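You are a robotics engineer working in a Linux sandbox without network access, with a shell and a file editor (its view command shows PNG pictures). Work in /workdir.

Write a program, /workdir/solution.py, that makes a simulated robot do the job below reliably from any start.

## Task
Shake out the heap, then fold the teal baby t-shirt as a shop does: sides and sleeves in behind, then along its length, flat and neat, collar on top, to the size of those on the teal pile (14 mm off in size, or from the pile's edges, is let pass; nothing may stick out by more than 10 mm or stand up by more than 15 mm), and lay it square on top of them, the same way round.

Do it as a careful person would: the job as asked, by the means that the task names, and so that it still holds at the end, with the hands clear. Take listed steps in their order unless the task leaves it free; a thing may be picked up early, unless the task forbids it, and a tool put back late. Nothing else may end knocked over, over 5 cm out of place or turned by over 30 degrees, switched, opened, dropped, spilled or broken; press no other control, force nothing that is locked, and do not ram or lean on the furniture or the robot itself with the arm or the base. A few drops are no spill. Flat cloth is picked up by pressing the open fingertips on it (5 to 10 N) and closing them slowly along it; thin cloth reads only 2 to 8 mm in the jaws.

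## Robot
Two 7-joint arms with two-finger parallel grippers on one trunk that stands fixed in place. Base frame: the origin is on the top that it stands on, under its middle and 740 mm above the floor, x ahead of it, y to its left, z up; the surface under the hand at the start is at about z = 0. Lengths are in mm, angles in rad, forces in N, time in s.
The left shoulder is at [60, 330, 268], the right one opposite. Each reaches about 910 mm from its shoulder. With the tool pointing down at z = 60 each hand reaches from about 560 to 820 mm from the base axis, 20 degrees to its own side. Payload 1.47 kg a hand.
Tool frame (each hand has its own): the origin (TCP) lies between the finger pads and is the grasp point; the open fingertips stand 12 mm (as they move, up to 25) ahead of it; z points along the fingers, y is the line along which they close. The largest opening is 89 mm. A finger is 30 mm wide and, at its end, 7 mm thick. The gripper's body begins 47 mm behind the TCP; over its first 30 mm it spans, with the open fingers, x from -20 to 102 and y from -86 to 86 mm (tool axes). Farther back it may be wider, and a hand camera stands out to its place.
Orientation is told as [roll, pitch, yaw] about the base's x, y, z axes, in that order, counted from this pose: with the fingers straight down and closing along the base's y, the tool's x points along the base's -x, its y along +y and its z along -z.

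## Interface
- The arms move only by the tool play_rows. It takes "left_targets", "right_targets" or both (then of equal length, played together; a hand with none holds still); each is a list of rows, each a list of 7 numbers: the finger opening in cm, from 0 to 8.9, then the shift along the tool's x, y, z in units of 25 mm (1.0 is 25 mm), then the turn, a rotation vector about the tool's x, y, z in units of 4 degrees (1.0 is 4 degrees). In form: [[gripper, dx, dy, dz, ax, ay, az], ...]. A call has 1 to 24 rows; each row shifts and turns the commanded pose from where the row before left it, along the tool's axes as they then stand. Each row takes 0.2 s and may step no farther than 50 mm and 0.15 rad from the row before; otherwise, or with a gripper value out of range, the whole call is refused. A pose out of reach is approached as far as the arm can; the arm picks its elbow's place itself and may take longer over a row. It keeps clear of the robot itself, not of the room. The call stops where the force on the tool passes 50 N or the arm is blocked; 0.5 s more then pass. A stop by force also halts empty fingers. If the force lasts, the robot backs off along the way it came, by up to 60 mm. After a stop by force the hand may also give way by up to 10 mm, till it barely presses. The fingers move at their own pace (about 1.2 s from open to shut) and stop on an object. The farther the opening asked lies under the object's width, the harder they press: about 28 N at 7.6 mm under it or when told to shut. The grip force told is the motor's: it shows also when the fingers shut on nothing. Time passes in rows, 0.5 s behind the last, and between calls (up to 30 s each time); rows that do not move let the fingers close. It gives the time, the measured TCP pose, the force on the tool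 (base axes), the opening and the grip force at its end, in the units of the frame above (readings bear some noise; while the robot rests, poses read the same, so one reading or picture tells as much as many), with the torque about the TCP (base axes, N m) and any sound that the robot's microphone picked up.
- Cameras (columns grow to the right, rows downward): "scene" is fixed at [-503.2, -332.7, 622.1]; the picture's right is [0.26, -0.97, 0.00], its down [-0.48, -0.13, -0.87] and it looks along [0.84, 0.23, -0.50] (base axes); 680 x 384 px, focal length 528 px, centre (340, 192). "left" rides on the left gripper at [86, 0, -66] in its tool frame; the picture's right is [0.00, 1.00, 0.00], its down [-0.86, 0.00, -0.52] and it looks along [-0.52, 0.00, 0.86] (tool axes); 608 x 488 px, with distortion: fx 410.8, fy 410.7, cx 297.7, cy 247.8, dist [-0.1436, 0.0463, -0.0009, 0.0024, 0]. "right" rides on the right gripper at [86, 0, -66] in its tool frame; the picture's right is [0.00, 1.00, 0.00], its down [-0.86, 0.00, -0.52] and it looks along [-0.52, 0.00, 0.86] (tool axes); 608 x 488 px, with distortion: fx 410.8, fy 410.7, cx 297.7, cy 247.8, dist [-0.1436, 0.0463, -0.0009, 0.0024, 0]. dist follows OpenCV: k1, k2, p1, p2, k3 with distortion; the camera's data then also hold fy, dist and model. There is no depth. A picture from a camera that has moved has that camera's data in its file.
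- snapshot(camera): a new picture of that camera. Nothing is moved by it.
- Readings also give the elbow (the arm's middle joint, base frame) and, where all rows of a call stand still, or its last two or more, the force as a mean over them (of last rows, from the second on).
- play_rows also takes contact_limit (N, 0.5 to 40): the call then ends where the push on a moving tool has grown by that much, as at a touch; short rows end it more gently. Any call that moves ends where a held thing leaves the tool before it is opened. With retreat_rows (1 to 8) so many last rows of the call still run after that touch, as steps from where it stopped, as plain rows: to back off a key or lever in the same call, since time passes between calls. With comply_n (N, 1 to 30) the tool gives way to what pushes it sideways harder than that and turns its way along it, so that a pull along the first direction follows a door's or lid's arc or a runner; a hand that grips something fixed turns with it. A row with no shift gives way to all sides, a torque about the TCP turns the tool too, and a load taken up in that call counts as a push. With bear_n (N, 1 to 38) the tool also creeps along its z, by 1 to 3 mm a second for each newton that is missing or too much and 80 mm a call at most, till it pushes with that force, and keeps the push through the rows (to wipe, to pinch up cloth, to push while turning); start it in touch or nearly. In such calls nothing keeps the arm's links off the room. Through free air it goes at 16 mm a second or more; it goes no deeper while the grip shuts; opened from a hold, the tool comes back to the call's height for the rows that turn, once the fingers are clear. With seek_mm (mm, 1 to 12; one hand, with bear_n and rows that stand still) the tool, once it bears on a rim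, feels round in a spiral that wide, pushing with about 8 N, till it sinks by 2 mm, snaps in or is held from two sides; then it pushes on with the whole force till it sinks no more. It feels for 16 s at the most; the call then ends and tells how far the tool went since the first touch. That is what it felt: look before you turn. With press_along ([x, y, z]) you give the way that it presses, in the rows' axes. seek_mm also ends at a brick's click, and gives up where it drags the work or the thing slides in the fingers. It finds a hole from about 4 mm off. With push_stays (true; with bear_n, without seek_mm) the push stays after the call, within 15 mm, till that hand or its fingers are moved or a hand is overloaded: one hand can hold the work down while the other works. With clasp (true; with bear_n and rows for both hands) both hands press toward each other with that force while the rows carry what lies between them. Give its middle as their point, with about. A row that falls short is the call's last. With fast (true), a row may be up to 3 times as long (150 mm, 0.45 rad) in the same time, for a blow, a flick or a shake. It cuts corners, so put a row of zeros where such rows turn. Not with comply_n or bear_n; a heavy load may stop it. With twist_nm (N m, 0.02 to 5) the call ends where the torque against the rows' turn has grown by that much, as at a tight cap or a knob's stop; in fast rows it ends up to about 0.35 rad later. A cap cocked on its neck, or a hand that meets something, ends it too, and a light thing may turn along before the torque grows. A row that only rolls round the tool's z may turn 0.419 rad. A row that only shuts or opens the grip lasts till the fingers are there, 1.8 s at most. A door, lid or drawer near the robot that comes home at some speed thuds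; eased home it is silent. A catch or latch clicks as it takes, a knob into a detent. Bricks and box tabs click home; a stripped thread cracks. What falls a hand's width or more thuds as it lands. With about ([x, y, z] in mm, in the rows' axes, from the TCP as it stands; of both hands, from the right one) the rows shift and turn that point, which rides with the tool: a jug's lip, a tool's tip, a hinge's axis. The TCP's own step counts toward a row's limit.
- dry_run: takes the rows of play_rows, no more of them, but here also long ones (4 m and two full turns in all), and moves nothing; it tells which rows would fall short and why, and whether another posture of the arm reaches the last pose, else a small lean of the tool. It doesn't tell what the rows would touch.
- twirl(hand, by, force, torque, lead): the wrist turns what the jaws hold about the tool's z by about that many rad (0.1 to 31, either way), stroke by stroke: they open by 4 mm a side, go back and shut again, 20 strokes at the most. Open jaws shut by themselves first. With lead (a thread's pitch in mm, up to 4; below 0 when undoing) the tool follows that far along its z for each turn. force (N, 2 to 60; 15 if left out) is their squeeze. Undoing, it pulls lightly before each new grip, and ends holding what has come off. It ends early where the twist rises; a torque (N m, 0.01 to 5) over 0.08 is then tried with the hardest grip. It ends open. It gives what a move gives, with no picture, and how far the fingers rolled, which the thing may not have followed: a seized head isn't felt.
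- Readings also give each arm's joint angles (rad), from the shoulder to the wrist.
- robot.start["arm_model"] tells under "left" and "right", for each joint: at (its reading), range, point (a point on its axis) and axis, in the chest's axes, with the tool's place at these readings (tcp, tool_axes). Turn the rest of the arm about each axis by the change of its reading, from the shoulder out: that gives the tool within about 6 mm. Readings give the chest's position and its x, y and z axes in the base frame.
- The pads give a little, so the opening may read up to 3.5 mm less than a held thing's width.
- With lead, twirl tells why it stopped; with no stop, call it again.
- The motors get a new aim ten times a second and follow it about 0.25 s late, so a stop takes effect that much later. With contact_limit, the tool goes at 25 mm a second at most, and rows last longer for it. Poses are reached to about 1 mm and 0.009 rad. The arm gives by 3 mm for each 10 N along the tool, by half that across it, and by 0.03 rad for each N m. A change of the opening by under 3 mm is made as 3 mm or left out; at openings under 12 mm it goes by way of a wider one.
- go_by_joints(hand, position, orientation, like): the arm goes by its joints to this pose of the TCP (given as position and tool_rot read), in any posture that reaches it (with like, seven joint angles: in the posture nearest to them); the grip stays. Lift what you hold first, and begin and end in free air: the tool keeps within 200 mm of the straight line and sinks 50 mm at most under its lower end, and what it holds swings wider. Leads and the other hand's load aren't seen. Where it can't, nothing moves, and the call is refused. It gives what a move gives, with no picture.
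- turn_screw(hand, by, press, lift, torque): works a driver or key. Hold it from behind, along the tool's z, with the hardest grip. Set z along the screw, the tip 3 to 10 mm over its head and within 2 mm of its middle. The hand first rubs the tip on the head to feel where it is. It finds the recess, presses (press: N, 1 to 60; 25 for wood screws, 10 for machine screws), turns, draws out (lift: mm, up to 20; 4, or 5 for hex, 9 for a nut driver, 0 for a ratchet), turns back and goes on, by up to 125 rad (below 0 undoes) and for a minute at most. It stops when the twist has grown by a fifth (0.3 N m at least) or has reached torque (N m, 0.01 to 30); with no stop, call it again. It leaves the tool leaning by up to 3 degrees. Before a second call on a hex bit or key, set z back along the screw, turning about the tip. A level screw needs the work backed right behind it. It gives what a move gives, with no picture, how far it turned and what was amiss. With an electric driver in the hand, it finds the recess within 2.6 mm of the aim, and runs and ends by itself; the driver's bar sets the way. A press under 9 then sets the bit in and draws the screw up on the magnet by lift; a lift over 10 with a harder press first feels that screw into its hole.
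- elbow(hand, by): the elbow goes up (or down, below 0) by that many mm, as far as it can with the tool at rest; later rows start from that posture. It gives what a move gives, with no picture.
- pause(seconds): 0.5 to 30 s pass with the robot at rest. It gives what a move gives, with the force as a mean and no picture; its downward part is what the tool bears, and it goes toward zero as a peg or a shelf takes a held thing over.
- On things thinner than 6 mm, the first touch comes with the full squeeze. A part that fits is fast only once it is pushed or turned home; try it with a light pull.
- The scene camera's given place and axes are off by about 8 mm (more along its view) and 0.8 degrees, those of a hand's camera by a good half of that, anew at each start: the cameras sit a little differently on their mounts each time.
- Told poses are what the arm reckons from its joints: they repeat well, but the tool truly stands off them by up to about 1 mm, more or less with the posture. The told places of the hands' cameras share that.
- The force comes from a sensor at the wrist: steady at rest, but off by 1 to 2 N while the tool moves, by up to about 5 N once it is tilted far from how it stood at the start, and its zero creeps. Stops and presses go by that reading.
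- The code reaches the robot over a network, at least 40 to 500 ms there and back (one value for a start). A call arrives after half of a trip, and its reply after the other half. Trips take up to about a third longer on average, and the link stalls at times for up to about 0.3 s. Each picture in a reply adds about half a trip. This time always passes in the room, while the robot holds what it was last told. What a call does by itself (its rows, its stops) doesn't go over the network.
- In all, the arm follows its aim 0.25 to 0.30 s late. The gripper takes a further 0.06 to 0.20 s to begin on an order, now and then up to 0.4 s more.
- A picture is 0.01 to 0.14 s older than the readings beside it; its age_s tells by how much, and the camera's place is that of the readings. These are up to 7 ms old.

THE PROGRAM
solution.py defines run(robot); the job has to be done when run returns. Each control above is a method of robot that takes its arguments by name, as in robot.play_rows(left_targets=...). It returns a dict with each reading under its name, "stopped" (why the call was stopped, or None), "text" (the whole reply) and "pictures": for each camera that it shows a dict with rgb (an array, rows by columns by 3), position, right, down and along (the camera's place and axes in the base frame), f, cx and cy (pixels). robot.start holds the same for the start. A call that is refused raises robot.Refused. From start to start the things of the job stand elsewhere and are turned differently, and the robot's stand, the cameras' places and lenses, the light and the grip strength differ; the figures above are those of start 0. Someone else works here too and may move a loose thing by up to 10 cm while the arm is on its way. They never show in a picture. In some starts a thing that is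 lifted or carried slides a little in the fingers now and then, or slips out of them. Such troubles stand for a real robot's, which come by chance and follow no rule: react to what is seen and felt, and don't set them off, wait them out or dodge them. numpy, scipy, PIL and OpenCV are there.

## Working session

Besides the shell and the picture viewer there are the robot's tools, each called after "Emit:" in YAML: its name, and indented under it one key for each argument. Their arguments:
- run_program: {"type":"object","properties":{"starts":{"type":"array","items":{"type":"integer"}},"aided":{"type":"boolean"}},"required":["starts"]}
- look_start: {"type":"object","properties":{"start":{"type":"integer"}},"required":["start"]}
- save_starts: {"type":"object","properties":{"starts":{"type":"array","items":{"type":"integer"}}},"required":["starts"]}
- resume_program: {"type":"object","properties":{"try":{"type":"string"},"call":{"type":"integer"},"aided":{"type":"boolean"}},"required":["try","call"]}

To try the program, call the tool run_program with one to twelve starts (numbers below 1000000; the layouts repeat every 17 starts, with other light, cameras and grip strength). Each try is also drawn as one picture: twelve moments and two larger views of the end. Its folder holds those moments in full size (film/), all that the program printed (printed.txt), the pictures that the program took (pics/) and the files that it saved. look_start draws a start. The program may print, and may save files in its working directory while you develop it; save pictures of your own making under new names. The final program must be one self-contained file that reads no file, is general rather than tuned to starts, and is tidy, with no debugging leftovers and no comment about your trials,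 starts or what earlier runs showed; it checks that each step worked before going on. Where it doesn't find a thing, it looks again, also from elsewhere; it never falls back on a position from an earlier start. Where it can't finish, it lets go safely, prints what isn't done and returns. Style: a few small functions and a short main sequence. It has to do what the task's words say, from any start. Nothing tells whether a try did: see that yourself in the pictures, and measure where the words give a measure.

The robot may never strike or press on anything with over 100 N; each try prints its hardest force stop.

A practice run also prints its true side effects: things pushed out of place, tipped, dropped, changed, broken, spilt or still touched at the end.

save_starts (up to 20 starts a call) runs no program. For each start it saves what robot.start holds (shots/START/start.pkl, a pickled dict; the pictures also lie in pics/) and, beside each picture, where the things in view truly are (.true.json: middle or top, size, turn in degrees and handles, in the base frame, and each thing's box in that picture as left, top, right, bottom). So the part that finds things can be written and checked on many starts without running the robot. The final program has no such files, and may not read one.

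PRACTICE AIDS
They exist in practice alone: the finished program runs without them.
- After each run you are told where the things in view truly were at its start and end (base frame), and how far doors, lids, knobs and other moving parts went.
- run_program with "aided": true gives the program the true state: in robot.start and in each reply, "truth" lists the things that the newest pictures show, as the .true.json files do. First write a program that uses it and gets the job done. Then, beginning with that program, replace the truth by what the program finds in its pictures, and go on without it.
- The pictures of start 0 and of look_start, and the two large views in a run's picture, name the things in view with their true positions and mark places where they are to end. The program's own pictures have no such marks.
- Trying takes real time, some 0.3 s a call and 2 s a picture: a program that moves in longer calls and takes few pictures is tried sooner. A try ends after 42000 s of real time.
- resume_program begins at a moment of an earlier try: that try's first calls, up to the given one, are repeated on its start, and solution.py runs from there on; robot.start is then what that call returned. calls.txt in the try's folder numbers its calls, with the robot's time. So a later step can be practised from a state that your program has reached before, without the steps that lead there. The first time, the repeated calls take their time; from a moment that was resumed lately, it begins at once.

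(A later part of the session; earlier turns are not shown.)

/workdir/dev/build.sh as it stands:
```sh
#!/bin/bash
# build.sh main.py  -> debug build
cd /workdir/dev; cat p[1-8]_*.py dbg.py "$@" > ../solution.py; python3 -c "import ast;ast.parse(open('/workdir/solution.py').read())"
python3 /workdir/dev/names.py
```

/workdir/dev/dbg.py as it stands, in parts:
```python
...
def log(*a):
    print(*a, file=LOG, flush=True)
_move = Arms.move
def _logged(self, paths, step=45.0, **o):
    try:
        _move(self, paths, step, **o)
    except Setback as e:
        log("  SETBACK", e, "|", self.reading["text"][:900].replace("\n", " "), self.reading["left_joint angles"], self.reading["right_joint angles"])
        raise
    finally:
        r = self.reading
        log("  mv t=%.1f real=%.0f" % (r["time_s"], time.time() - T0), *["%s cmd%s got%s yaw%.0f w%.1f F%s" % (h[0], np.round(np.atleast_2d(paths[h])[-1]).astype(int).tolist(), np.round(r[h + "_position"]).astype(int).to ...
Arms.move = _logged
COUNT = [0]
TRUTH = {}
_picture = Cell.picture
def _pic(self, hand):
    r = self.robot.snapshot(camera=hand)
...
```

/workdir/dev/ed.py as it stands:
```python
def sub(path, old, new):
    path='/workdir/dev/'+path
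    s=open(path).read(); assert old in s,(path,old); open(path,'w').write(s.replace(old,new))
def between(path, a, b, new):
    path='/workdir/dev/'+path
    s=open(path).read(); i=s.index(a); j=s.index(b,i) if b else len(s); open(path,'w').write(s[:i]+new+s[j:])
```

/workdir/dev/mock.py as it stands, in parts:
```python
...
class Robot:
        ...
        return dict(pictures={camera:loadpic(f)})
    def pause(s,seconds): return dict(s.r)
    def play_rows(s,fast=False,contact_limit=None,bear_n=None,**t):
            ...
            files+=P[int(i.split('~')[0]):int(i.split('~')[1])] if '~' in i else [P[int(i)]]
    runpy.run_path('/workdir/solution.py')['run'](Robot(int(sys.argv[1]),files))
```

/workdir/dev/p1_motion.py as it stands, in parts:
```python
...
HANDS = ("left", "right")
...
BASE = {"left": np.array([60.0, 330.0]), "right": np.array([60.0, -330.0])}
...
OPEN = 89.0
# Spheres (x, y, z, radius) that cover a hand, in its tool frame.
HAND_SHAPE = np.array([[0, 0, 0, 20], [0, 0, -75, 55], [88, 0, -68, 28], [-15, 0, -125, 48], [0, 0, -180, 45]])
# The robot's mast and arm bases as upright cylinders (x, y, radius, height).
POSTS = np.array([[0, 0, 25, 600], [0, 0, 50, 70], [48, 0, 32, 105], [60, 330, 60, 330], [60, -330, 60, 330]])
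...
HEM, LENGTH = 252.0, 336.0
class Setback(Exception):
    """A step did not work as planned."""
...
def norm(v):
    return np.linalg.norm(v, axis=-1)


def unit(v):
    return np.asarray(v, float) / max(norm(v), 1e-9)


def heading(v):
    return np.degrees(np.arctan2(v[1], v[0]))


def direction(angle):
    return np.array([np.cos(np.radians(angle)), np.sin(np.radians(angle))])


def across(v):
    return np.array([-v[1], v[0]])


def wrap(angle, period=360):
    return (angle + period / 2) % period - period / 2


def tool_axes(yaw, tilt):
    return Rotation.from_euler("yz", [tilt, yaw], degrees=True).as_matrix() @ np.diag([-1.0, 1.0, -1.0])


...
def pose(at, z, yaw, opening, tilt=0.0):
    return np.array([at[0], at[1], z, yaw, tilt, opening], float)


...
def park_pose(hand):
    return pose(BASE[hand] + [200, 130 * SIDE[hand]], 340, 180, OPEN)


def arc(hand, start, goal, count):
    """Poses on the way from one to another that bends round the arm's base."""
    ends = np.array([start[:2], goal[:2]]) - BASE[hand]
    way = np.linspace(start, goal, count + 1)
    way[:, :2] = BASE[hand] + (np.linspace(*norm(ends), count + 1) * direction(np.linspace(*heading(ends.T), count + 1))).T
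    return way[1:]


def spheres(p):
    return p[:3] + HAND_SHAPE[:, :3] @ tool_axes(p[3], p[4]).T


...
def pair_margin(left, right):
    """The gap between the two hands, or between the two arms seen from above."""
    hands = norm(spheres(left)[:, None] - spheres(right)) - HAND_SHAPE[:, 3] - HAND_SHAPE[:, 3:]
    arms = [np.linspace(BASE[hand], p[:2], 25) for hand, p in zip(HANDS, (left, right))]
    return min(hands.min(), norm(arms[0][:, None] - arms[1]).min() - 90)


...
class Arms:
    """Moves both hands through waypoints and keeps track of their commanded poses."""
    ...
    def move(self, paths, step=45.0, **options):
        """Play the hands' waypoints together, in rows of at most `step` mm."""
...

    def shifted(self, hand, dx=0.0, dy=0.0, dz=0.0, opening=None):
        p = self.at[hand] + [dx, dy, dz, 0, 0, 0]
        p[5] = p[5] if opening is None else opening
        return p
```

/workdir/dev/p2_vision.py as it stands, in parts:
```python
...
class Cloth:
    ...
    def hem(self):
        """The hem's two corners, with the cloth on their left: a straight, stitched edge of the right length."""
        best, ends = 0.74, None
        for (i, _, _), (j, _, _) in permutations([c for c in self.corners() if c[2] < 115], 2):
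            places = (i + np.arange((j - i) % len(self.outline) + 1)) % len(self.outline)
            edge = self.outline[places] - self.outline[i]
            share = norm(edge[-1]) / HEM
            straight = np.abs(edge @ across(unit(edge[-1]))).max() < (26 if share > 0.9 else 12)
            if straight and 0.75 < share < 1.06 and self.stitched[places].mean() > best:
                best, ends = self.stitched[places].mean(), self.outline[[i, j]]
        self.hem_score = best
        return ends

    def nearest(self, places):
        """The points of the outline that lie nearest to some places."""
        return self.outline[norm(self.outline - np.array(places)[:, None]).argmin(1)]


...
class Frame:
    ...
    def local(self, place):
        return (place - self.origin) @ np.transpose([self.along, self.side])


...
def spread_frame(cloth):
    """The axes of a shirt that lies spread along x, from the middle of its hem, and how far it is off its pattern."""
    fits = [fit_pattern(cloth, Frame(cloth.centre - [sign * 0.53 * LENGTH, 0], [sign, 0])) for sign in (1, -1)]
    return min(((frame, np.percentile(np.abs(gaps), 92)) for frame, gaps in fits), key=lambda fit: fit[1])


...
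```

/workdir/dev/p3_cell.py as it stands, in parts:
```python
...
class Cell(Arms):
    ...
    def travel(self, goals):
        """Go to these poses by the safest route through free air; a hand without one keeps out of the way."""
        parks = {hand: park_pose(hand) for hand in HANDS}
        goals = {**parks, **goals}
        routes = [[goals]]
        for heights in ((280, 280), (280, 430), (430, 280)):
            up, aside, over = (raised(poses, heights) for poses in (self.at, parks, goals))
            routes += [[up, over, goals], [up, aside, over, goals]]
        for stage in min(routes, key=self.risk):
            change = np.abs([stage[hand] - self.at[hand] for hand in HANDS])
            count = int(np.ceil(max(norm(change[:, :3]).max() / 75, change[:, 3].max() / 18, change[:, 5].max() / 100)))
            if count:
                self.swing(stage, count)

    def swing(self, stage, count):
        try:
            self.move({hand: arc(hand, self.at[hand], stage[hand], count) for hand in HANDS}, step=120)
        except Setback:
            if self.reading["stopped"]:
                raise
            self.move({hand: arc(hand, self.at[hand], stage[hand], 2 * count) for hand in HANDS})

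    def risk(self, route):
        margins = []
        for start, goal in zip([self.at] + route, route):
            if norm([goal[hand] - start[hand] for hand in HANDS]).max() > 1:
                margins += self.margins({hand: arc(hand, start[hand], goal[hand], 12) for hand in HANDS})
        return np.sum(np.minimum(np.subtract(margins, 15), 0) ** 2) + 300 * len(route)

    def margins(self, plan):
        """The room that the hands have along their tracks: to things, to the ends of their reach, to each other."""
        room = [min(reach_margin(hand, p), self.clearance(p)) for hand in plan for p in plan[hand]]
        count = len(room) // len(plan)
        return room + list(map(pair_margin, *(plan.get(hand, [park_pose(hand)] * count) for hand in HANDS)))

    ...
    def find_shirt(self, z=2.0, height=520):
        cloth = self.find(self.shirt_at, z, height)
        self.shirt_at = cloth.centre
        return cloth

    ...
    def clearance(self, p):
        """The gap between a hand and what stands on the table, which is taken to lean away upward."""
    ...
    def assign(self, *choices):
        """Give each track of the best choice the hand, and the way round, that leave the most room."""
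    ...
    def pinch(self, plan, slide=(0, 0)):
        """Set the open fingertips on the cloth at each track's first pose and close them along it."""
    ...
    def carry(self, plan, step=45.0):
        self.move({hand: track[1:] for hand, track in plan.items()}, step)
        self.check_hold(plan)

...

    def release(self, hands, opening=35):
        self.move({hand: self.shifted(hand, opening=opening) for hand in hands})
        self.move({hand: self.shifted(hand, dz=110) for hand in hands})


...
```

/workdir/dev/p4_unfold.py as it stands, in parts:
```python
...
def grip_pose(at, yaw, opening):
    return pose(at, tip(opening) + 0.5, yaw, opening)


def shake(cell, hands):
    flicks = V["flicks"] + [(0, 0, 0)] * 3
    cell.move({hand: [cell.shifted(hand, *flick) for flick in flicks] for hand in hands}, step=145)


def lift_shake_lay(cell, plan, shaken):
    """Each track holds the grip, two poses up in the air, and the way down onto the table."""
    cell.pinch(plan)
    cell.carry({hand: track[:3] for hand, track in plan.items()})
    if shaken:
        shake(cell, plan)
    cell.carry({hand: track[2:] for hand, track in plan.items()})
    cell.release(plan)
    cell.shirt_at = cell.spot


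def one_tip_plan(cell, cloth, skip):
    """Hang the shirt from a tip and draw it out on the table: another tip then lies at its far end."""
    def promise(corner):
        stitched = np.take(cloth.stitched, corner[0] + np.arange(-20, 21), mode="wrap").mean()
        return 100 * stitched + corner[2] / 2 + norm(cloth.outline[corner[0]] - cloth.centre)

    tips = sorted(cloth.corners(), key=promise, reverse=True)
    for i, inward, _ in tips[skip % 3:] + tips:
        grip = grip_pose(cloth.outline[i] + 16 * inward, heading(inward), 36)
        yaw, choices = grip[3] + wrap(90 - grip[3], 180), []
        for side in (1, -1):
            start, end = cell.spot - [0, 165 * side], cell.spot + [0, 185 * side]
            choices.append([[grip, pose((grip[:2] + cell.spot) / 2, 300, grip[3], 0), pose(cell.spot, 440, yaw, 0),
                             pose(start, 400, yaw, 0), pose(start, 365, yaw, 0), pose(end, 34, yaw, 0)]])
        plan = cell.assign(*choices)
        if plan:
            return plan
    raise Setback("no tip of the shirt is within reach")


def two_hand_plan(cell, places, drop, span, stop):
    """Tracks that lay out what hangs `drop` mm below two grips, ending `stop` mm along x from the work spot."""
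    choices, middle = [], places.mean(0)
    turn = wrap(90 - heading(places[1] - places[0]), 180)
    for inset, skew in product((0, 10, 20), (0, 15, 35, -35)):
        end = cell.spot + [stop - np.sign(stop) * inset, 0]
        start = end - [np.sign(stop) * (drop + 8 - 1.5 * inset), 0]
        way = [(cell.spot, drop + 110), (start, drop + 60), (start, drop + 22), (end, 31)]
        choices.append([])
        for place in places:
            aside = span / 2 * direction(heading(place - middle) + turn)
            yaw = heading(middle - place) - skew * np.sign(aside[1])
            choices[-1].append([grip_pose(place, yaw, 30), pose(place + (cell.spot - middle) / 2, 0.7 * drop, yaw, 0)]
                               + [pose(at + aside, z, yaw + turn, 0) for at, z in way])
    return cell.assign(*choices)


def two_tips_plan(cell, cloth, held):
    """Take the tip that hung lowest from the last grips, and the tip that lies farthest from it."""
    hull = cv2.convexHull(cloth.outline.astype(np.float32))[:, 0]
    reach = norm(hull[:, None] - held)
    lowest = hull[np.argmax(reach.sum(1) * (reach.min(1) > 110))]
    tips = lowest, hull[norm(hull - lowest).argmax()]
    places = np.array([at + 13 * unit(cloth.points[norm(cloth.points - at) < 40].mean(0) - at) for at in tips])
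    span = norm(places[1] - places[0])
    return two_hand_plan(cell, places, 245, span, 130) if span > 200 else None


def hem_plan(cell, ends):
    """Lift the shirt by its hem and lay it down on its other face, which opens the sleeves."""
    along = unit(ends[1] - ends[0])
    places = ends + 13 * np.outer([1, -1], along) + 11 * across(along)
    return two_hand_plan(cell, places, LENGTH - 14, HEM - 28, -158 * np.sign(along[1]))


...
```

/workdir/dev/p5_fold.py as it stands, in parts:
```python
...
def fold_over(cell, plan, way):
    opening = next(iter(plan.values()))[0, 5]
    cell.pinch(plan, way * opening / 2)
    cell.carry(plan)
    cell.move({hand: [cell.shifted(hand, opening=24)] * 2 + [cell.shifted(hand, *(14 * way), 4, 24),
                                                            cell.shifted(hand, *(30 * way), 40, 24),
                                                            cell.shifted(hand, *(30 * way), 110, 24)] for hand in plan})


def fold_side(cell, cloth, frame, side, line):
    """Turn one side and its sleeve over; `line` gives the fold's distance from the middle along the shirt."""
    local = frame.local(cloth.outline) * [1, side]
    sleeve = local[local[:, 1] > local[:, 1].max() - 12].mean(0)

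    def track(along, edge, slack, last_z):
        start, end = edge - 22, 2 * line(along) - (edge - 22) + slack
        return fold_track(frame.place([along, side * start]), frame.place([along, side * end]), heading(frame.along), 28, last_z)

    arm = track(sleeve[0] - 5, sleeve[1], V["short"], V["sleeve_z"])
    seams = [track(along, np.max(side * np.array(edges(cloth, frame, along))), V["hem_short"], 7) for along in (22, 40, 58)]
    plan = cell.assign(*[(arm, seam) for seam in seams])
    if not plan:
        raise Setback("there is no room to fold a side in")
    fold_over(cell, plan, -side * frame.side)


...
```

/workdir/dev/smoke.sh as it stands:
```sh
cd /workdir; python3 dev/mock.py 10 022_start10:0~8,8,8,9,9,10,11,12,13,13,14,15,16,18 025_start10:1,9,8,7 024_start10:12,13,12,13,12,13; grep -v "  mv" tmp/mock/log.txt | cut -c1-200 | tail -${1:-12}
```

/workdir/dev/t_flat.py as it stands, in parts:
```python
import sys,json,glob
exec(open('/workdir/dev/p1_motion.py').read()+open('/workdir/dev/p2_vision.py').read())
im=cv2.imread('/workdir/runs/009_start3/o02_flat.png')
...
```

```bash
cd /workdir/dev; cp p[1-6]_*.py m4.py old/ ; python3 - <<'E'
from ed import *
sub('p1_motion.py','''# Spheres (x, y, z, radius) that cover a hand, in its tool frame.
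HAND_SHAPE = np.array([[0, 0, 0, 20], [0, 0, -75, 55], [88, 0, -68, 28], [-15, 0, -125, 48], [0, 0, -180, 45]])
''','''# Spheres (x, y, z, radius) that cover a hand, in its tool frame; the last two move out with the fingers.
HAND_SHAPE = np.array([[0, 0, 0, 20], [0, 0, -75, 55], [88, 0, -68, 28], [-15, 0, -125, 48], [0, 0, -180, 45],
                       [0, 20, -62, 24], [0, -20, -62, 24]])
''')
sub('p1_motion.py','''    return p[:3] + HAND_SHAPE[:, :3] @ tool_axes(p[3], p[4]).T
''','''    return p[:3] + (HAND_SHAPE[:, :3] * [1, 1 + p[5] / 40, 1]) @ tool_axes(p[3], p[4]).T
''')
sub('p1_motion.py','''    def shifted(self''','''    def raise_elbows(self):
        """An elbow swings aside as its hand goes about; bring it back over the arm."""
        for hand in HANDS:
            aside = across(unit(self.at[hand][:2] - BASE[hand])) @ (self.reading[hand + "_elbow"][:2] - BASE[hand])
            if abs(aside) > 95:
                self.reading = self.robot.elbow(hand=hand, by=200)

    def shifted(self''')
sub('p3_cell.py','''                self.swing(stage, count)
''','''                self.swing(stage, count)
                self.raise_elbows()
''')
sub('p3_cell.py','''                raise
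            self.move({hand: arc''','''                raise
            self.raise_elbows()
            self.move({hand: arc''')
sub('p3_cell.py','''                margins += self.margins({hand: arc(hand, start[hand], goal[hand], 12) for hand in HANDS})
        return np.sum(np.minimum(np.subtract(margins, 15), 0) ** 2) + 300 * len(route)''','''                margins += self.margins({hand: arc(hand, start[hand], goal[hand], 16) for hand in HANDS}, 20)
        return np.sum(np.minimum(np.subtract(margins, 15), 0) ** 2) + 300 * len(route)''')
sub('p3_cell.py','def margins(self, plan):','def margins(self, plan, berth=0):')
sub('p3_cell.py','''        return room + list(map(pair_margin, *(plan.get(hand, [park_pose(hand)] * count) for hand in HANDS)))''','''        pairs = zip(*(plan.get(hand, [park_pose(hand)] * count) for hand in HANDS))
        return room + [pair_margin(*pair) - berth for pair in pairs]''')
sub('p3_cell.py','''    def release(self, hands, opening=35):
        self.move({hand: self.shifted(hand, opening=opening) for hand in hands})
        self.move({hand: self.shifted(hand, dz=110) for hand in hands})
''','''    def release(self, hands, way=(0, 0), opening=24):
        """Open, and brush the held edge out along `way` in rising."""
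        self.move({hand: [self.shifted(hand, *np.multiply(way, share), dz, opening)
                          for share, dz in ((0, 0), (0, 0), (0.6, 2), (1, 25), (1, 110))] for hand in hands})
''')
sub('p2_vision.py','if c[2] < 115]','if c[2] < 130]')
sub('p2_vision.py','(26 if share > 0.9 else 12)','(36 if share > 0.9 else 12)')
sub('p2_vision.py','0.75 < share < 1.06','0.75 < share < 1.04')
between('p4_unfold.py','def lift_shake_lay','def one_tip_plan','''def lift_shake_lay(cell, plan, shaken):
    """Each track holds the grip, three poses on the way up, and the way down onto the table."""
    cell.pinch(plan)
    cell.carry({hand: track[:4] for hand, track in plan.items()})
    if shaken:
        shake(cell, plan)
    cell.carry({hand: track[3:] for hand, track in plan.items()})
    track = next(iter(plan.values()))
    way = unit(track[-1, :2] - track[-2, :2])
    spare = min(cell.clearance(track[-1] + [*(V["brush"] * way), 0, 0, 0, 24]) for track in plan.values())
    cell.release(plan, way * np.clip(V["brush"] + spare, 0, V["brush"]))
    cell.shirt_at = cell.spot


''')
sub('p4_unfold.py','''        for side in (1, -1):
''','''        for side in V["sides"]:
''')
sub('p4_unfold.py','''            choices.append([[grip, pose((grip[:2] + cell.spot) / 2, 300, grip[3], 0), pose(cell.spot, 440, yaw, 0),
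                             pose(start''','''            choices.append([[grip, pose(grip, 100, grip[3], 0), pose((grip[:2] + cell.spot) / 2, 300, grip[3], 0),
                             pose(cell.spot, 440, yaw, 0), pose(start''')
between('p4_unfold.py','def two_hand_plan','def two_tips_plan','''def two_hand_plan(cell, places, drop, span, stop):
    """Tracks that lay out what hangs `drop` mm below two grips, ending `stop` mm along x from the work spot.
    They rise toward that end, so that loose parts come to hang on the face that will lie on top."""
    choices, middle = [], places.mean(0)
    turn = wrap(90 - heading(places[1] - places[0]), 180)
    for inset, skew in product((0, 10, 20), (0, 15, 35, -35)):
        end = cell.spot + [stop - np.sign(stop) * inset, 0]
        start = end - [np.sign(stop) * (drop + 8 - 1.5 * inset), 0]
        top = cell.spot + V["peel"] * (end - cell.spot)
        way = [(top, drop + 60), (cell.spot, drop + 100), (start, drop + 60), (start, drop + 22), (end, 31)]
        choices.append([])
        for place in places:
            aside = span / 2 * direction(heading(place - middle) + turn)
            yaw = heading(middle - place) - skew * np.sign(aside[1])
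            choices[-1].append([grip_pose(place, yaw, 30), pose(place + 0.7 * (top - middle), 0.7 * drop, yaw, 0)]
                               + [pose(at + aside, z, yaw + turn, 0) for at, z in way])
    return cell.assign(*choices)


''')
between('p4_unfold.py','def hem_plan',None,'''def hem_plan(cell, ends, flip):
    """Lift the shirt by its hem and lay it down on the same face or on the other."""
    along = unit(ends[1] - ends[0])
    places = ends + 13 * np.outer([1, -1], along) + 11 * across(along)
    span = min(HEM - 26, norm(places[1] - places[0]) + 12)
    return two_hand_plan(cell, places, LENGTH - 14, span, np.sign(along[1]) * (-154 if flip else 154))


def spread_face_down(cell):
    """Shake the shirt out until it lies flat with its print underneath."""
    done, held = [], None
    for attempt in range(V["lays"]):
        cloth = cell.find_shirt()
        frame, misfit = spread_frame(cloth)
        sleeves = np.abs(np.percentile(frame.local(cloth.outline)[:, 1], [0, 100]))
        log("sleeves", sleeves.round())
        if not cloth.face_up and misfit < 12 and sleeves.min() > 195 - 9 * done.count("hem"):
            return cloth, frame
        hem = cloth.nearest(frame.place([[-20, 146], [-20, -146]])) if misfit < 20 else cloth.hem()
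        flip = cloth.face_up or misfit >= 20 or sleeves.min() < 175
        way, plan = "hem", None if hem is None else hem_plan(cell, hem, flip)
        if not plan and done and done[-3:] != ["tips"] * 3:
            way, plan = "tips", two_tips_plan(cell, cloth, held)
        if not plan:
            way, plan = "tip", one_tip_plan(cell, cloth, done.count("tip"))
        done.append(way)
        log("WAY", way + "-flip" * (way == "hem" and bool(flip)))
        lift_shake_lay(cell, plan, way != "hem" or V["shake"] and misfit >= 20)
        held = np.array([track[-1, :2] for track in plan.values()])
    raise Setback("the shirt would not spread out flat")
''')
between('p5_fold.py','''    cell.move({hand: [cell.shifted(hand, opening=24)] * 2''','def fold_side','''    cell.release(plan, 26 * way)


''')
sub('dbg.py','''        r = self.reading
''','''        r = self.reading
        if r["time_s"] - LAST[0] > 8 and LAST[1] < 2:
            LAST[1] += 1
            log("  SLOW", r["text"].replace("\\n", " ")[420:1300])
        LAST[0] = r["time_s"]
''')
sub('dbg.py','_move = Arms.move\n','_move = Arms.move\nLAST = [0, 0]\n')
sub('mock.py','''    def pause(s''','''    def elbow(s,hand,by): return dict(s.r)
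    def pause(s''')
E
cat > m5.py <<'E'
V = dict(short=8, hem_short=0, sleeve_z=10, bend=14, drawn=58, lays=9, shake=True, over=31, play=6, force=5, brush=22, peel=0.9, sides=(-1, 1),
         flicks=[(55, 0, 30), (-55, 0, 30), (55, 0, 30), (-55, 0, 30), (0, 0, 70), (0, 0, -50), (0, 0, 70), (0, 0, -50)])
E
sed -n '/^def run/,$p' m4.py >> m5.py; ./build.sh m5.py; ./smoke.sh 40
```

```text
SETBACK the shirt would not spread out flat
t 206.20000000000007 real 16
survey [ 126.86458333 -105.62673611] [ 180.6318408  -535.27197347] [256.   0.]
find 1 [ 185. -533.] 25793 whole up hem None 0.74 misfit 122.5
find 2 [ 182. -534.] 26489 whole up hem None 0.74 misfit 122.9
pile [ 183. -534.] -4 [178. 163.] 40.0
find 3 [ 128. -106.] 21243 whole up hem None 0.74 misfit 106.8
sleeves [81. 80.]
  assign least 77 {'left': [204.0, -151.0, 25.0, 123.0]}
WAY tip
find 4 [243.  38.] 35052 whole  hem None 0.74 misfit 79.3
sleeves [79. 80.]
  assign least 11 {'left': [254.0, 222.0, 26.0, 82.0], 'right': [209.0, -104.0, 26.0, 262.0]}
WAY tips
find 5 [280.   8.] 65672 whole  hem [[144.0, 117.0], [176.0, -138.0]] 1.0 misfit 55.6
sleeves [171. 189.]
  assign least 12 {'left': [156.0, 105.0, 26.0, 262.0], 'right': [186.0, -124.0, 26.0, 112.0]}
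WAY hem-flip
find 6 [245.   1.] 91607 whole  hem [[80.0, 124.0], [83.0, -129.0]] 1.0 misfit 10.4
sleeves [172. 167.]
  assign least 10 {'left': [91.0, 111.0, 26.0, 256.0], 'right': [94.0, -114.0, 26.0, 106.0]}
WAY hem-flip
find 7 [245.   1.] 91607 whole  hem [[80.0, 124.0], [83.0, -129.0]] 1.0 misfit 10.4
sleeves [172. 167.]
  assign least 10 {'left': [91.0, 111.0, 26.0, 256.0], 'right': [94.0, -114.0, 26.0, 106.0]}
WAY hem-flip
find 8 [268.   1.] 92553 whole  hem [[100.0, 122.0], [102.0, -133.0]] 1.0 misfit 8.6
sleeves [163. 205.]
  assign least 12 {'left': [111.0, 109.0, 26.0, 256.0], 'right': [113.0, -119.0, 26.0, 106.0]}
WAY hem-flip
find 9 [264. -32.] 72135 whole  hem [[100.0, 80.0], [102.0, -133.0]] 0.98 misfit 23.3
sleeves [139. 110.]
  assign least 6 {'left': [111.0, 67.0, 26.0, 256.0], 'right': [113.0, -118.0, 26.0, 106.0]}
WAY hem-flip
find 10 [260.  -3.] 55072 whole  hem None 0.74 misfit 46.6
sleeves [92. 86.]
  assign least -3 {'right': [107.0, -84.0, 26.0, 221.0], 'left': [414.0, 68.0, 26.0, 11.0]}
WAY tips
find 11 [214.  -7.] 30120 whole up hem None 0.74 misfit 117.1
sleeves [118. 102.]
  assign least 40 {'left': [150.0, -86.0, 25.0, 51.0]}
WAY tip
```

```bash
cd /workdir/dev; python3 - <<'E'
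from ed import *
sub('p4_unfold.py','sleeves.min() > 195 - 9','sleeves.min() > V["sleeve"] - 9')
sub('m5.py','brush=22,','brush=22, sleeve=195,')
sub('mock.py',"""    runpy.run_path('/workdir/solution.py')['run'](Robot(int(sys.argv[1]),files))""","""    G=runpy.run_path('/workdir/solution.py'); G.get('V',{})['sleeve']=185; G['run'](Robot(int(sys.argv[1]),files))""")
E
./build.sh m5.py; ./smoke.sh 22
```

```text
t 289.0000000000001 real 26
find 10 [260.  -3.] 54189 whole  hem None 0.74 misfit 46.9
strip [340. 162.] [[-88, 88], [-87, 88], [-84, 84], [-82, 83], [-81, 81], [-78, 79], [-78, 76], [-80, 78]]
  assign least -2 {'left': [405.0, 67.0, 25.0, 272.0], 'right': [410.0, -60.0, 25.0, 92.0]}
find 11 [214.  -7.] 28305 whole up hem None 0.74 misfit 120.2
packet [172. 173.]
  assign least 37 {'right': [212.0, -6.0, 42.0, 92.0]}
find 12 [247. -34.] 28782 whole up hem None 0.74 misfit 121.4
staged [249. -34.] -3 [173. 176.]
  assign least 10 {'right': [244.0, -110.0, 26.0, 177.0]}
  SLOW 
find 13 [ 178. -537.] 29281 whole up hem None 0.74 misfit 120.8
ON PILE [-0.  3.] -13 0.91
  assign least 12 {'right': [182.0, -536.0, 82.0, 99.0]}
find 14 [ 178. -537.] 29242 whole up hem None 0.74 misfit 121.1
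ON PILE [0. 2.] -3 0.92
  assign least 12 {'right': [183.0, -537.0, 82.0, 89.0]}
find 15 [ 176. -536.] 29119 whole up hem None 0.74 misfit 121.3
ON PILE [-5.  2.] -3 0.91
  assign least 12 {'right': [178.0, -537.0, 82.0, 89.0]}
RELIEF [ 9. 16. 24. 32.] [-52. -67.]
RELIEF [ 9. 16. 24. 32.] [-52. -67.]
RELIEF [ 9. 16. 24. 32.] [-52. -67.]
```

Emit:
run_program:
  starts: [0,1,3,4,5,6,7,8,9,12,14,16]
  aided: true

```text
start 0: the program ran to its end; ended at 513 s after 257 calls; force stops 0; side effects: none; picture: runs/028_start0/film.png
truly, at the start (base frame, mm): teal baby t-shirt middle [133.0, -106.0, 32.0], its own corners (two of the hem, then the upper outer ends) [[86.0, -141.0, 2.0], [119.0, -129.0, 2.0], [216.0, -157.0, 5.0], [98.0, -33.0, 6.0]], the middle of its top edge [217.0, -61.0, 8.0], 23% lying open; box leaflet middle [537.0, 180.0, 133.0], turned -90.0 degrees; purple washcloth middle [469.0, -359.0, 28.0], its own corners [[479.0, -351.0, 11.0], [563.0, -323.0, 19.0], [568.0, -302.0, 27.0], [359.0, -298.0, 27.0]], 25% lying open; small wicker basket middle [463.0, -350.0, 35.0], turned -90.0 degrees; folded baby t-shirt middle [245.0, -573.0, 30.0], turned -99.0 degrees; filler leaflet middle [537.0, -670.0, 133.0], turned -90.0 degrees; folded baby t-shirt middle [253.0, -578.0, 10.0], turned -101.0 degrees
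truly, at the end (base frame, mm): teal baby t-shirt middle [240.0, -570.0, 50.0], its own corners (two of the hem, then the upper outer ends) [[336.0, -539.0, 46.0], [294.0, -628.0, 54.0], [217.0, -599.0, 45.0], [257.0, -561.0, 45.0]], the middle of its top edge [320.0, -594.0, 52.0], 31% lying open; folded baby t-shirt middle [253.0, -579.0, 10.0], turned -101.0 degrees; folded baby t-shirt middle [243.0, -591.0, 30.0], turned -101.0 degrees; purple washcloth middle [469.0, -359.0, 28.0], its own corners [[479.0, -351.0, 11.0], [563.0, -323.0, 19.0], [568.0, -302.0, 27.0], [359.0, -298.0, 27.0]], 25% lying open; small wicker basket middle [463.0, -350.0, 35.0], turned -90.0 degrees; filler leaflet middle [537.0, -670.0, 133.0], turned -90.0 degrees
t 512.5 real 2803

start 1: the program ran to its end; ended at 386 s after 156 calls; force stops 0; side effects: none; picture: runs/028_start1/film.png
truly, at the start (base frame, mm): teal baby t-shirt middle [133.0, -106.0, 32.0], its own corners (two of the hem, then the upper outer ends) [[86.0, -141.0, 2.0], [119.0, -129.0, 2.0], [216.0, -157.0, 5.0], [98.0, -33.0, 6.0]], the middle of its top edge [217.0, -61.0, 8.0], 23% lying open; purple washcloth middle [469.0, -359.0, 28.0], its own corners [[479.0, -351.0, 11.0], [563.0, -323.0, 19.0], [568.0, -302.0, 27.0], [359.0, -298.0, 27.0]], 25% lying open; small wicker basket middle [463.0, -350.0, 35.0], turned -90.0 degrees; box leaflet middle [537.0, 180.0, 133.0], turned -90.0 degrees; filler leaflet middle [537.0, -670.0, 133.0], turned -90.0 degrees; folded baby t-shirt middle [184.0, -528.0, 30.0], turned -63.0 degrees; folded baby t-shirt middle [189.0, -517.0, 10.0], turned -66.0 degrees
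truly, at the end (base frame, mm): teal baby t-shirt middle [262.0, -13.0, 11.0], its own corners (two of the hem, then the upper outer ends) [[211.0, 1.0, 32.0], [263.0, 118.0, 1.0], [233.0, 167.0, 7.0], [236.0, -137.0, 1.0]], the middle of its top edge [297.0, 8.0, 24.0], 40% lying open; small wicker basket middle [463.0, -350.0, 35.0], turned -90.0 degrees; purple washcloth middle [469.0, -359.0, 28.0], its own corners [[479.0, -351.0, 11.0], [563.0, -323.0, 19.0], [568.0, -302.0, 27.0], [359.0, -298.0, 27.0]], 25% lying open; folded baby t-shirt middle [184.0, -528.0, 30.0], turned -63.0 degrees; folded baby t-shirt middle [189.0, -517.0, 10.0], turned -66.0 degrees; filler leaflet middle [537.0, -670.0, 133.0], turned -90.0 degrees
SETBACK the shirt would not spread out flat
t 386.3 real 2515

start 3: the program ran to its end; ended at 218 s after 110 calls; force stops 0; side effects: none; picture: runs/028_start3/film.png
truly, at the start (base frame, mm): teal baby t-shirt middle [133.0, -106.0, 32.0], its own corners (two of the hem, then the upper outer ends) [[86.0, -142.0, 2.0], [119.0, -129.0, 2.0], [216.0, -157.0, 5.0], [98.0, -33.0, 6.0]], the middle of its top edge [217.0, -61.0, 8.0], 23% lying open; purple washcloth middle [469.0, -359.0, 28.0], its own corners [[479.0, -351.0, 11.0], [563.0, -323.0, 19.0], [568.0, -302.0, 27.0], [359.0, -298.0, 27.0]], 25% lying open; small wicker basket middle [463.0, -350.0, 35.0], turned -90.0 degrees; filler leaflet middle [537.0, -670.0, 133.0], turned -90.0 degrees; box leaflet middle [537.0, 180.0, 133.0], turned -90.0 degrees; folded baby t-shirt middle [178.0, -530.0, 30.0], turned -107.0 degrees; folded baby t-shirt middle [186.0, -537.0, 10.0], turned -109.0 degrees
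truly, at the end (base frame, mm): teal baby t-shirt middle [248.0, 10.0, 5.0], its own corners (two of the hem, then the upper outer ends) [[414.0, 126.0, 13.0], [409.0, -38.0, 9.0], [167.0, 6.0, 15.0], [152.0, 190.0, 8.0]], the middle of its top edge [90.0, -17.0, 2.0], 80% lying open; box leaflet middle [537.0, 184.0, 133.0], turned -90.0 degrees
SETBACK the left hand fell short by 40 mm
t 217.5 real 1375

start 4: the program ran to its end; ended at 168 s after 88 calls; force stops 0; side effects: none; picture: runs/028_start4/film.png
truly, at the start (base frame, mm): teal baby t-shirt middle [133.0, -106.0, 32.0], its own corners (two of the hem, then the upper outer ends) [[86.0, -141.0, 2.0], [119.0, -129.0, 2.0], [216.0, -157.0, 5.0], [98.0, -33.0, 6.0]], the middle of its top edge [217.0, -61.0, 8.0], 23% lying open; box leaflet middle [537.0, 180.0, 133.0], turned -90.0 degrees; filler leaflet middle [537.0, -670.0, 133.0], turned -90.0 degrees; folded baby t-shirt middle [218.0, -594.0, 30.0], turned -111.0 degrees; folded baby t-shirt middle [226.0, -598.0, 10.0], turned -113.0 degrees; purple washcloth middle [469.0, -359.0, 28.0], its own corners [[479.0, -351.0, 11.0], [563.0, -323.0, 19.0], [568.0, -302.0, 27.0], [359.0, -298.0, 27.0]], 25% lying open; small wicker basket middle [463.0, -350.0, 35.0], turned -90.0 degrees
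truly, at the end (base frame, mm): teal baby t-shirt middle [243.0, -6.0, 3.0], its own corners (two of the hem, then the upper outer ends) [[398.0, 119.0, 18.0], [415.0, -115.0, 12.0], [162.0, -209.0, 5.0], [151.0, 195.0, 4.0]], the middle of its top edge [84.0, -9.0, 2.0], 100% lying open; folded baby t-shirt middle [218.0, -594.0, 30.0], turned -111.0 degrees; folded baby t-shirt middle [226.0, -598.0, 10.0], turned -113.0 degrees; purple washcloth middle [469.0, -359.0, 28.0], its own corners [[479.0, -351.0, 11.0], [563.0, -323.0, 19.0], [568.0, -302.0, 27.0], [359.0, -298.0, 27.0]], 25% lying open; small wicker basket middle [463.0, -350.0, 35.0], turned -90.0 degrees; filler leaflet middle [537.0, -670.0, 133.0], turned -90.0 degrees
SETBACK there is no room to fold a side in
t 168.3 real 1251

start 5: the program ran to its end; ended at 389 s after 195 calls; force stops 0; side effects: none; picture: runs/028_start5/film.png
truly, at the start (base frame, mm): teal baby t-shirt middle [133.0, -106.0, 32.0], its own corners (two of the hem, then the upper outer ends) [[86.0, -141.0, 2.0], [119.0, -129.0, 2.0], [216.0, -157.0, 5.0], [98.0, -33.0, 6.0]], the middle of its top edge [217.0, -61.0, 8.0], 23% lying open; filler leaflet middle [537.0, -670.0, 133.0], turned -90.0 degrees; folded baby t-shirt middle [179.0, -545.0, 30.0], turned -118.0 degrees; purple washcloth middle [469.0, -359.0, 28.0], its own corners [[479.0, -351.0, 11.0], [563.0, -323.0, 19.0], [568.0, -302.0, 27.0], [359.0, -298.0, 27.0]], 25% lying open; small wicker basket middle [463.0, -350.0, 35.0], turned -90.0 degrees; folded baby t-shirt middle [187.0, -547.0, 10.0], turned -120.0 degrees; box leaflet middle [537.0, 180.0, 133.0], turned -90.0 degrees
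truly, at the end (base frame, mm): teal baby t-shirt middle [171.0, -536.0, 47.0], its own corners (two of the hem, then the upper outer ends) [[271.0, -465.0, 14.0], [165.0, -623.0, 55.0], [187.0, -525.0, 50.0], [177.0, -563.0, 48.0]], the middle of its top edge [248.0, -574.0, 49.0], 32% lying open; small wicker basket middle [463.0, -350.0, 35.0], turned -90.0 degrees; purple washcloth middle [469.0, -359.0, 28.0], its own corners [[479.0, -351.0, 11.0], [563.0, -323.0, 19.0], [568.0, -302.0, 27.0], [359.0, -298.0, 27.0]], 25% lying open; folded baby t-shirt middle [185.0, -551.0, 10.0], turned -119.0 degrees; folded baby t-shirt middle [172.0, -561.0, 30.0], turned -114.0 degrees; filler leaflet middle [537.0, -670.0, 133.0], turned -90.0 degrees
t 389.1 real 2250

start 6: the program ran to its end; ended at 187 s after 87 calls; force stops 0; side effects: none; picture: runs/028_start6/film.png
truly, at the start (base frame, mm): teal baby t-shirt middle [133.0, -106.0, 32.0], its own corners (two of the hem, then the upper outer ends) [[86.0, -142.0, 2.0], [119.0, -129.0, 2.0], [216.0, -157.0, 5.0], [98.0, -33.0, 6.0]], the middle of its top edge [217.0, -61.0, 8.0], 23% lying open; folded baby t-shirt middle [202.0, -480.0, 30.0], turned -96.0 degrees; purple washcloth middle [469.0, -359.0, 28.0], its own corners [[479.0, -351.0, 11.0], [563.0, -323.0, 19.0], [568.0, -302.0, 27.0], [359.0, -298.0, 27.0]], 25% lying open; small wicker basket middle [463.0, -350.0, 35.0], turned -90.0 degrees; folded baby t-shirt middle [210.0, -483.0, 10.0], turned -99.0 degrees; box leaflet middle [537.0, 180.0, 133.0], turned -90.0 degrees; filler leaflet middle [537.0, -670.0, 133.0], turned -90.0 degrees
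truly, at the end (base frame, mm): teal baby t-shirt middle [243.0, -6.0, 4.0], its own corners (two of the hem, then the upper outer ends) [[416.0, 125.0, 14.0], [413.0, -117.0, 9.0], [161.0, -208.0, 6.0], [172.0, 173.0, 1.0]], the middle of its top edge [84.0, -8.0, 2.0], 100% lying open; folded baby t-shirt middle [202.0, -480.0, 30.0], turned -96.0 degrees; folded baby t-shirt middle [210.0, -483.0, 10.0], turned -99.0 degrees; purple washcloth middle [469.0, -359.0, 28.0], its own corners [[479.0, -351.0, 11.0], [563.0, -323.0, 19.0], [568.0, -302.0, 27.0], [359.0, -298.0, 27.0]], 25% lying open; small wicker basket middle [463.0, -350.0, 35.0], turned -90.0 degrees; filler leaflet middle [537.0, -670.0, 133.0], turned -90.0 degrees
SETBACK there is no room to fold a side in
t 186.5 real 1376

start 7: the program ran to its end; ended at 295 s after 141 calls; force stops 0; side effects: none; picture: runs/028_start7/film.png
truly, at the start (base frame, mm): teal baby t-shirt middle [133.0, -106.0, 32.0], its own corners (two of the hem, then the upper outer ends) [[86.0, -141.0, 2.0], [119.0, -129.0, 2.0], [216.0, -157.0, 5.0], [98.0, -33.0, 6.0]], the middle of its top edge [217.0, -61.0, 8.0], 23% lying open; filler leaflet middle [537.0, -670.0, 133.0], turned -90.0 degrees; purple washcloth middle [469.0, -359.0, 28.0], its own corners [[479.0, -351.0, 11.0], [563.0, -323.0, 19.0], [568.0, -302.0, 27.0], [359.0, -298.0, 27.0]], 25% lying open; small wicker basket middle [463.0, -350.0, 35.0], turned -90.0 degrees; box leaflet middle [537.0, 180.0, 133.0], turned -90.0 degrees; folded baby t-shirt middle [167.0, -495.0, 30.0], turned -109.0 degrees; folded baby t-shirt middle [175.0, -500.0, 10.0], turned -112.0 degrees
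truly, at the end (base frame, mm): teal baby t-shirt middle [245.0, -16.0, 7.0], its own corners (two of the hem, then the upper outer ends) [[417.0, 33.0, 10.0], [411.0, -46.0, 13.0], [198.0, -28.0, 15.0], [180.0, -10.0, 21.0]], the middle of its top edge [87.0, -25.0, 2.0], 59% lying open; folded baby t-shirt middle [167.0, -495.0, 30.0], turned -109.0 degrees; folded baby t-shirt middle [175.0, -500.0, 10.0], turned -112.0 degrees; purple washcloth middle [469.0, -359.0, 28.0], its own corners [[479.0, -351.0, 11.0], [563.0, -323.0, 19.0], [568.0, -302.0, 27.0], [359.0, -298.0, 27.0]], 25% lying open; small wicker basket middle [463.0, -350.0, 35.0], turned -90.0 degrees; filler leaflet middle [537.0, -670.0, 133.0], turned -90.0 degrees
SETBACK there is no room to fold the shirt in half
t 294.9 real 1858

start 8: the program ran to its end; ended at 394 s after 158 calls; force stops 0; side effects: none; picture: runs/028_start8/film.png
truly, at the start (base frame, mm): teal baby t-shirt middle [133.0, -106.0, 32.0], its own corners (two of the hem, then the upper outer ends) [[86.0, -142.0, 2.0], [119.0, -129.0, 2.0], [216.0, -157.0, 5.0], [98.0, -33.0, 6.0]], the middle of its top edge [217.0, -61.0, 8.0], 23% lying open; box leaflet middle [537.0, 180.0, 133.0], turned -90.0 degrees; purple washcloth middle [469.0, -359.0, 28.0], its own corners [[479.0, -351.0, 11.0], [563.0, -323.0, 19.0], [568.0, -302.0, 27.0], [359.0, -298.0, 27.0]], 25% lying open; small wicker basket middle [463.0, -350.0, 35.0], turned -90.0 degrees; folded baby t-shirt middle [191.0, -510.0, 30.0], turned -64.0 degrees; filler leaflet middle [537.0, -670.0, 133.0], turned -90.0 degrees; folded baby t-shirt middle [196.0, -498.0, 10.0], turned -67.0 degrees
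truly, at the end (base frame, mm): teal baby t-shirt middle [234.0, 0.0, 5.0], its own corners (two of the hem, then the upper outer ends) [[89.0, -119.0, 28.0], [70.0, 113.0, 17.0], [333.0, 180.0, 7.0], [302.0, -143.0, 1.0]], the middle of its top edge [389.0, 1.0, 2.0], 88% lying open; folded baby t-shirt middle [196.0, -498.0, 10.0], turned -67.0 degrees; folded baby t-shirt middle [191.0, -510.0, 30.0], turned -64.0 degrees
SETBACK the shirt would not spread out flat
t 394.2 real 2701

start 9: the program ran to its end; ended at 378 s after 163 calls; force stops 0; side effects: none; picture: runs/028_start9/film.png
truly, at the start (base frame, mm): teal baby t-shirt middle [133.0, -106.0, 32.0], its own corners (two of the hem, then the upper outer ends) [[86.0, -142.0, 2.0], [119.0, -129.0, 2.0], [216.0, -157.0, 5.0], [98.0, -33.0, 6.0]], the middle of its top edge [217.0, -61.0, 8.0], 23% lying open; box leaflet middle [537.0, 180.0, 133.0], turned -90.0 degrees; filler leaflet middle [537.0, -670.0, 133.0], turned -90.0 degrees; folded baby t-shirt middle [222.0, -595.0, 30.0], turned -64.0 degrees; purple washcloth middle [469.0, -359.0, 28.0], its own corners [[479.0, -351.0, 11.0], [563.0, -323.0, 19.0], [568.0, -302.0, 27.0], [359.0, -298.0, 27.0]], 25% lying open; small wicker basket middle [463.0, -350.0, 35.0], turned -90.0 degrees; folded baby t-shirt middle [227.0, -583.0, 10.0], turned -67.0 degrees
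truly, at the end (base frame, mm): teal baby t-shirt middle [302.0, -21.0, 13.0], its own corners (two of the hem, then the upper outer ends) [[389.0, 9.0, 14.0], [384.0, -58.0, 14.0], [283.0, -30.0, 10.0], [301.0, -38.0, 4.0]], the middle of its top edge [374.0, 4.0, 9.0], 29% lying open; folded baby t-shirt middle [222.0, -595.0, 30.0], turned -64.0 degrees; folded baby t-shirt middle [227.0, -583.0, 10.0], turned -67.0 degrees; box leaflet middle [537.0, 180.0, 133.0], turned -90.0 degrees; purple washcloth middle [469.0, -359.0, 28.0], its own corners [[479.0, -351.0, 11.0], [563.0, -323.0, 19.0], [568.0, -302.0, 27.0], [359.0, -298.0, 27.0]], 25% lying open; small wicker basket middle [463.0, -350.0, 35.0], turned -90.0 degrees; filler leaflet middle [537.0, -670.0, 133.0], turned -90.0 degrees
SETBACK the print is not to be seen
t 378.1 real 2413

start 12: the program ran to its end; ended at 410 s after 160 calls; force stops 0; side effects: none; picture: runs/028_start12/film.png
truly, at the start (base frame, mm): teal baby t-shirt middle [133.0, -106.0, 32.0], its own corners (two of the hem, then the upper outer ends) [[86.0, -142.0, 2.0], [119.0, -129.0, 2.0], [216.0, -157.0, 5.0], [98.0, -33.0, 6.0]], the middle of its top edge [217.0, -61.0, 8.0], 23% lying open; box leaflet middle [537.0, 180.0, 133.0], turned -90.0 degrees; purple washcloth middle [469.0, -359.0, 28.0], its own corners [[479.0, -351.0, 11.0], [563.0, -323.0, 19.0], [568.0, -302.0, 27.0], [359.0, -298.0, 27.0]], 25% lying open; folded baby t-shirt middle [193.0, -559.0, 30.0], turned -98.0 degrees; filler leaflet middle [537.0, -670.0, 133.0], turned -90.0 degrees; small wicker basket middle [463.0, -350.0, 35.0], turned -90.0 degrees; folded baby t-shirt middle [201.0, -564.0, 10.0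], turned -101.0 degrees
truly, at the end (base frame, mm): teal baby t-shirt middle [265.0, -11.0, 12.0], its own corners (two of the hem, then the upper outer ends) [[301.0, 142.0, 11.0], [373.0, 24.0, 5.0], [253.0, -230.0, 26.0], [241.0, 109.0, 3.0]], the middle of its top edge [222.0, -28.0, 17.0], 43% lying open; small wicker basket middle [463.0, -350.0, 35.0], turned -90.0 degrees; purple washcloth middle [469.0, -359.0, 28.0], its own corners [[479.0, -351.0, 11.0], [563.0, -323.0, 19.0], [568.0, -302.0, 27.0], [359.0, -298.0, 27.0]], 25% lying open; folded baby t-shirt middle [193.0, -559.0, 30.0], turned -98.0 degrees; folded baby t-shirt middle [201.0, -564.0, 10.0], turned -101.0 degrees
SETBACK the shirt would not spread out flat
t 409.5 real 2678

start 14: the program ran to its end; ended at 384 s after 232 calls; force stops 0; side effects: none; picture: runs/028_start14/film.png
truly, at the start (base frame, mm): teal baby t-shirt middle [133.0, -106.0, 32.0], its own corners (two of the hem, then the upper outer ends) [[86.0, -142.0, 2.0], [119.0, -129.0, 2.0], [216.0, -157.0, 5.0], [98.0, -33.0, 6.0]], the middle of its top edge [217.0, -61.0, 8.0], 23% lying open; filler leaflet middle [537.0, -670.0, 133.0], turned -90.0 degrees; purple washcloth middle [469.0, -359.0, 28.0], its own corners [[479.0, -351.0, 11.0], [563.0, -323.0, 19.0], [568.0, -302.0, 27.0], [359.0, -298.0, 27.0]], 25% lying open; small wicker basket middle [463.0, -350.0, 35.0], turned -90.0 degrees; folded baby t-shirt middle [212.0, -564.0, 30.0], turned -92.0 degrees; folded baby t-shirt middle [220.0, -564.0, 10.0], turned -94.0 degrees; box leaflet middle [537.0, 180.0, 133.0], turned -90.0 degrees
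truly, at the end (base frame, mm): teal baby t-shirt middle [203.0, -557.0, 50.0], its own corners (two of the hem, then the upper outer ends) [[280.0, -489.0, 58.0], [275.0, -615.0, 48.0], [219.0, -539.0, 59.0], [218.0, -537.0, 46.0]], the middle of its top edge [285.0, -564.0, 45.0], 29% lying open; folded baby t-shirt middle [212.0, -573.0, 30.0], turned -91.0 degrees; folded baby t-shirt middle [220.0, -564.0, 10.0], turned -94.0 degrees; small wicker basket middle [463.0, -350.0, 35.0], turned -90.0 degrees; purple washcloth middle [469.0, -359.0, 28.0], its own corners [[479.0, -351.0, 11.0], [563.0, -323.0, 19.0], [568.0, -302.0, 27.0], [359.0, -298.0, 27.0]], 25% lying open; filler leaflet middle [537.0, -670.0, 133.0], turned -90.0 degrees
t 384.3 real 2143

start 16: the program ran to its end; ended at 576 s after 264 calls; force stops 0; side effects: none; picture: runs/028_start16/film.png
truly, at the start (base frame, mm): teal baby t-shirt middle [133.0, -106.0, 32.0], its own corners (two of the hem, then the upper outer ends) [[86.0, -142.0, 2.0], [119.0, -129.0, 2.0], [216.0, -157.0, 5.0], [98.0, -33.0, 6.0]], the middle of its top edge [217.0, -61.0, 8.0], 23% lying open; purple washcloth middle [469.0, -359.0, 28.0], its own corners [[479.0, -351.0, 11.0], [563.0, -323.0, 19.0], [568.0, -302.0, 27.0], [359.0, -298.0, 27.0]], 25% lying open; small wicker basket middle [463.0, -350.0, 35.0], turned -90.0 degrees; filler leaflet middle [537.0, -670.0, 133.0], turned -90.0 degrees; folded baby t-shirt middle [233.0, -581.0, 30.0], turned -53.0 degrees; folded baby t-shirt middle [235.0, -574.0, 10.0], turned -56.0 degrees; box leaflet middle [537.0, 180.0, 133.0], turned -90.0 degrees
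truly, at the end (base frame, mm): teal baby t-shirt middle [231.0, -588.0, 50.0], its own corners (two of the hem, then the upper outer ends) [[261.0, -485.0, 44.0], [320.0, -586.0, 50.0], [233.0, -567.0, 48.0], [209.0, -584.0, 45.0]], the middle of its top edge [304.0, -548.0, 49.0], 31% lying open; folded baby t-shirt middle [235.0, -575.0, 10.0], turned -56.0 degrees; folded baby t-shirt middle [245.0, -595.0, 30.0], turned -51.0 degrees; purple washcloth middle [469.0, -359.0, 28.0], its own corners [[479.0, -351.0, 11.0], [563.0, -323.0, 19.0], [568.0, -302.0, 27.0], [359.0, -298.0, 27.0]], 25% lying open; small wicker basket middle [463.0, -350.0, 35.0], turned -90.0 degrees; filler leaflet middle [537.0, -670.0, 133.0], turned -90.0 degrees
t 575.4 real 2954
```

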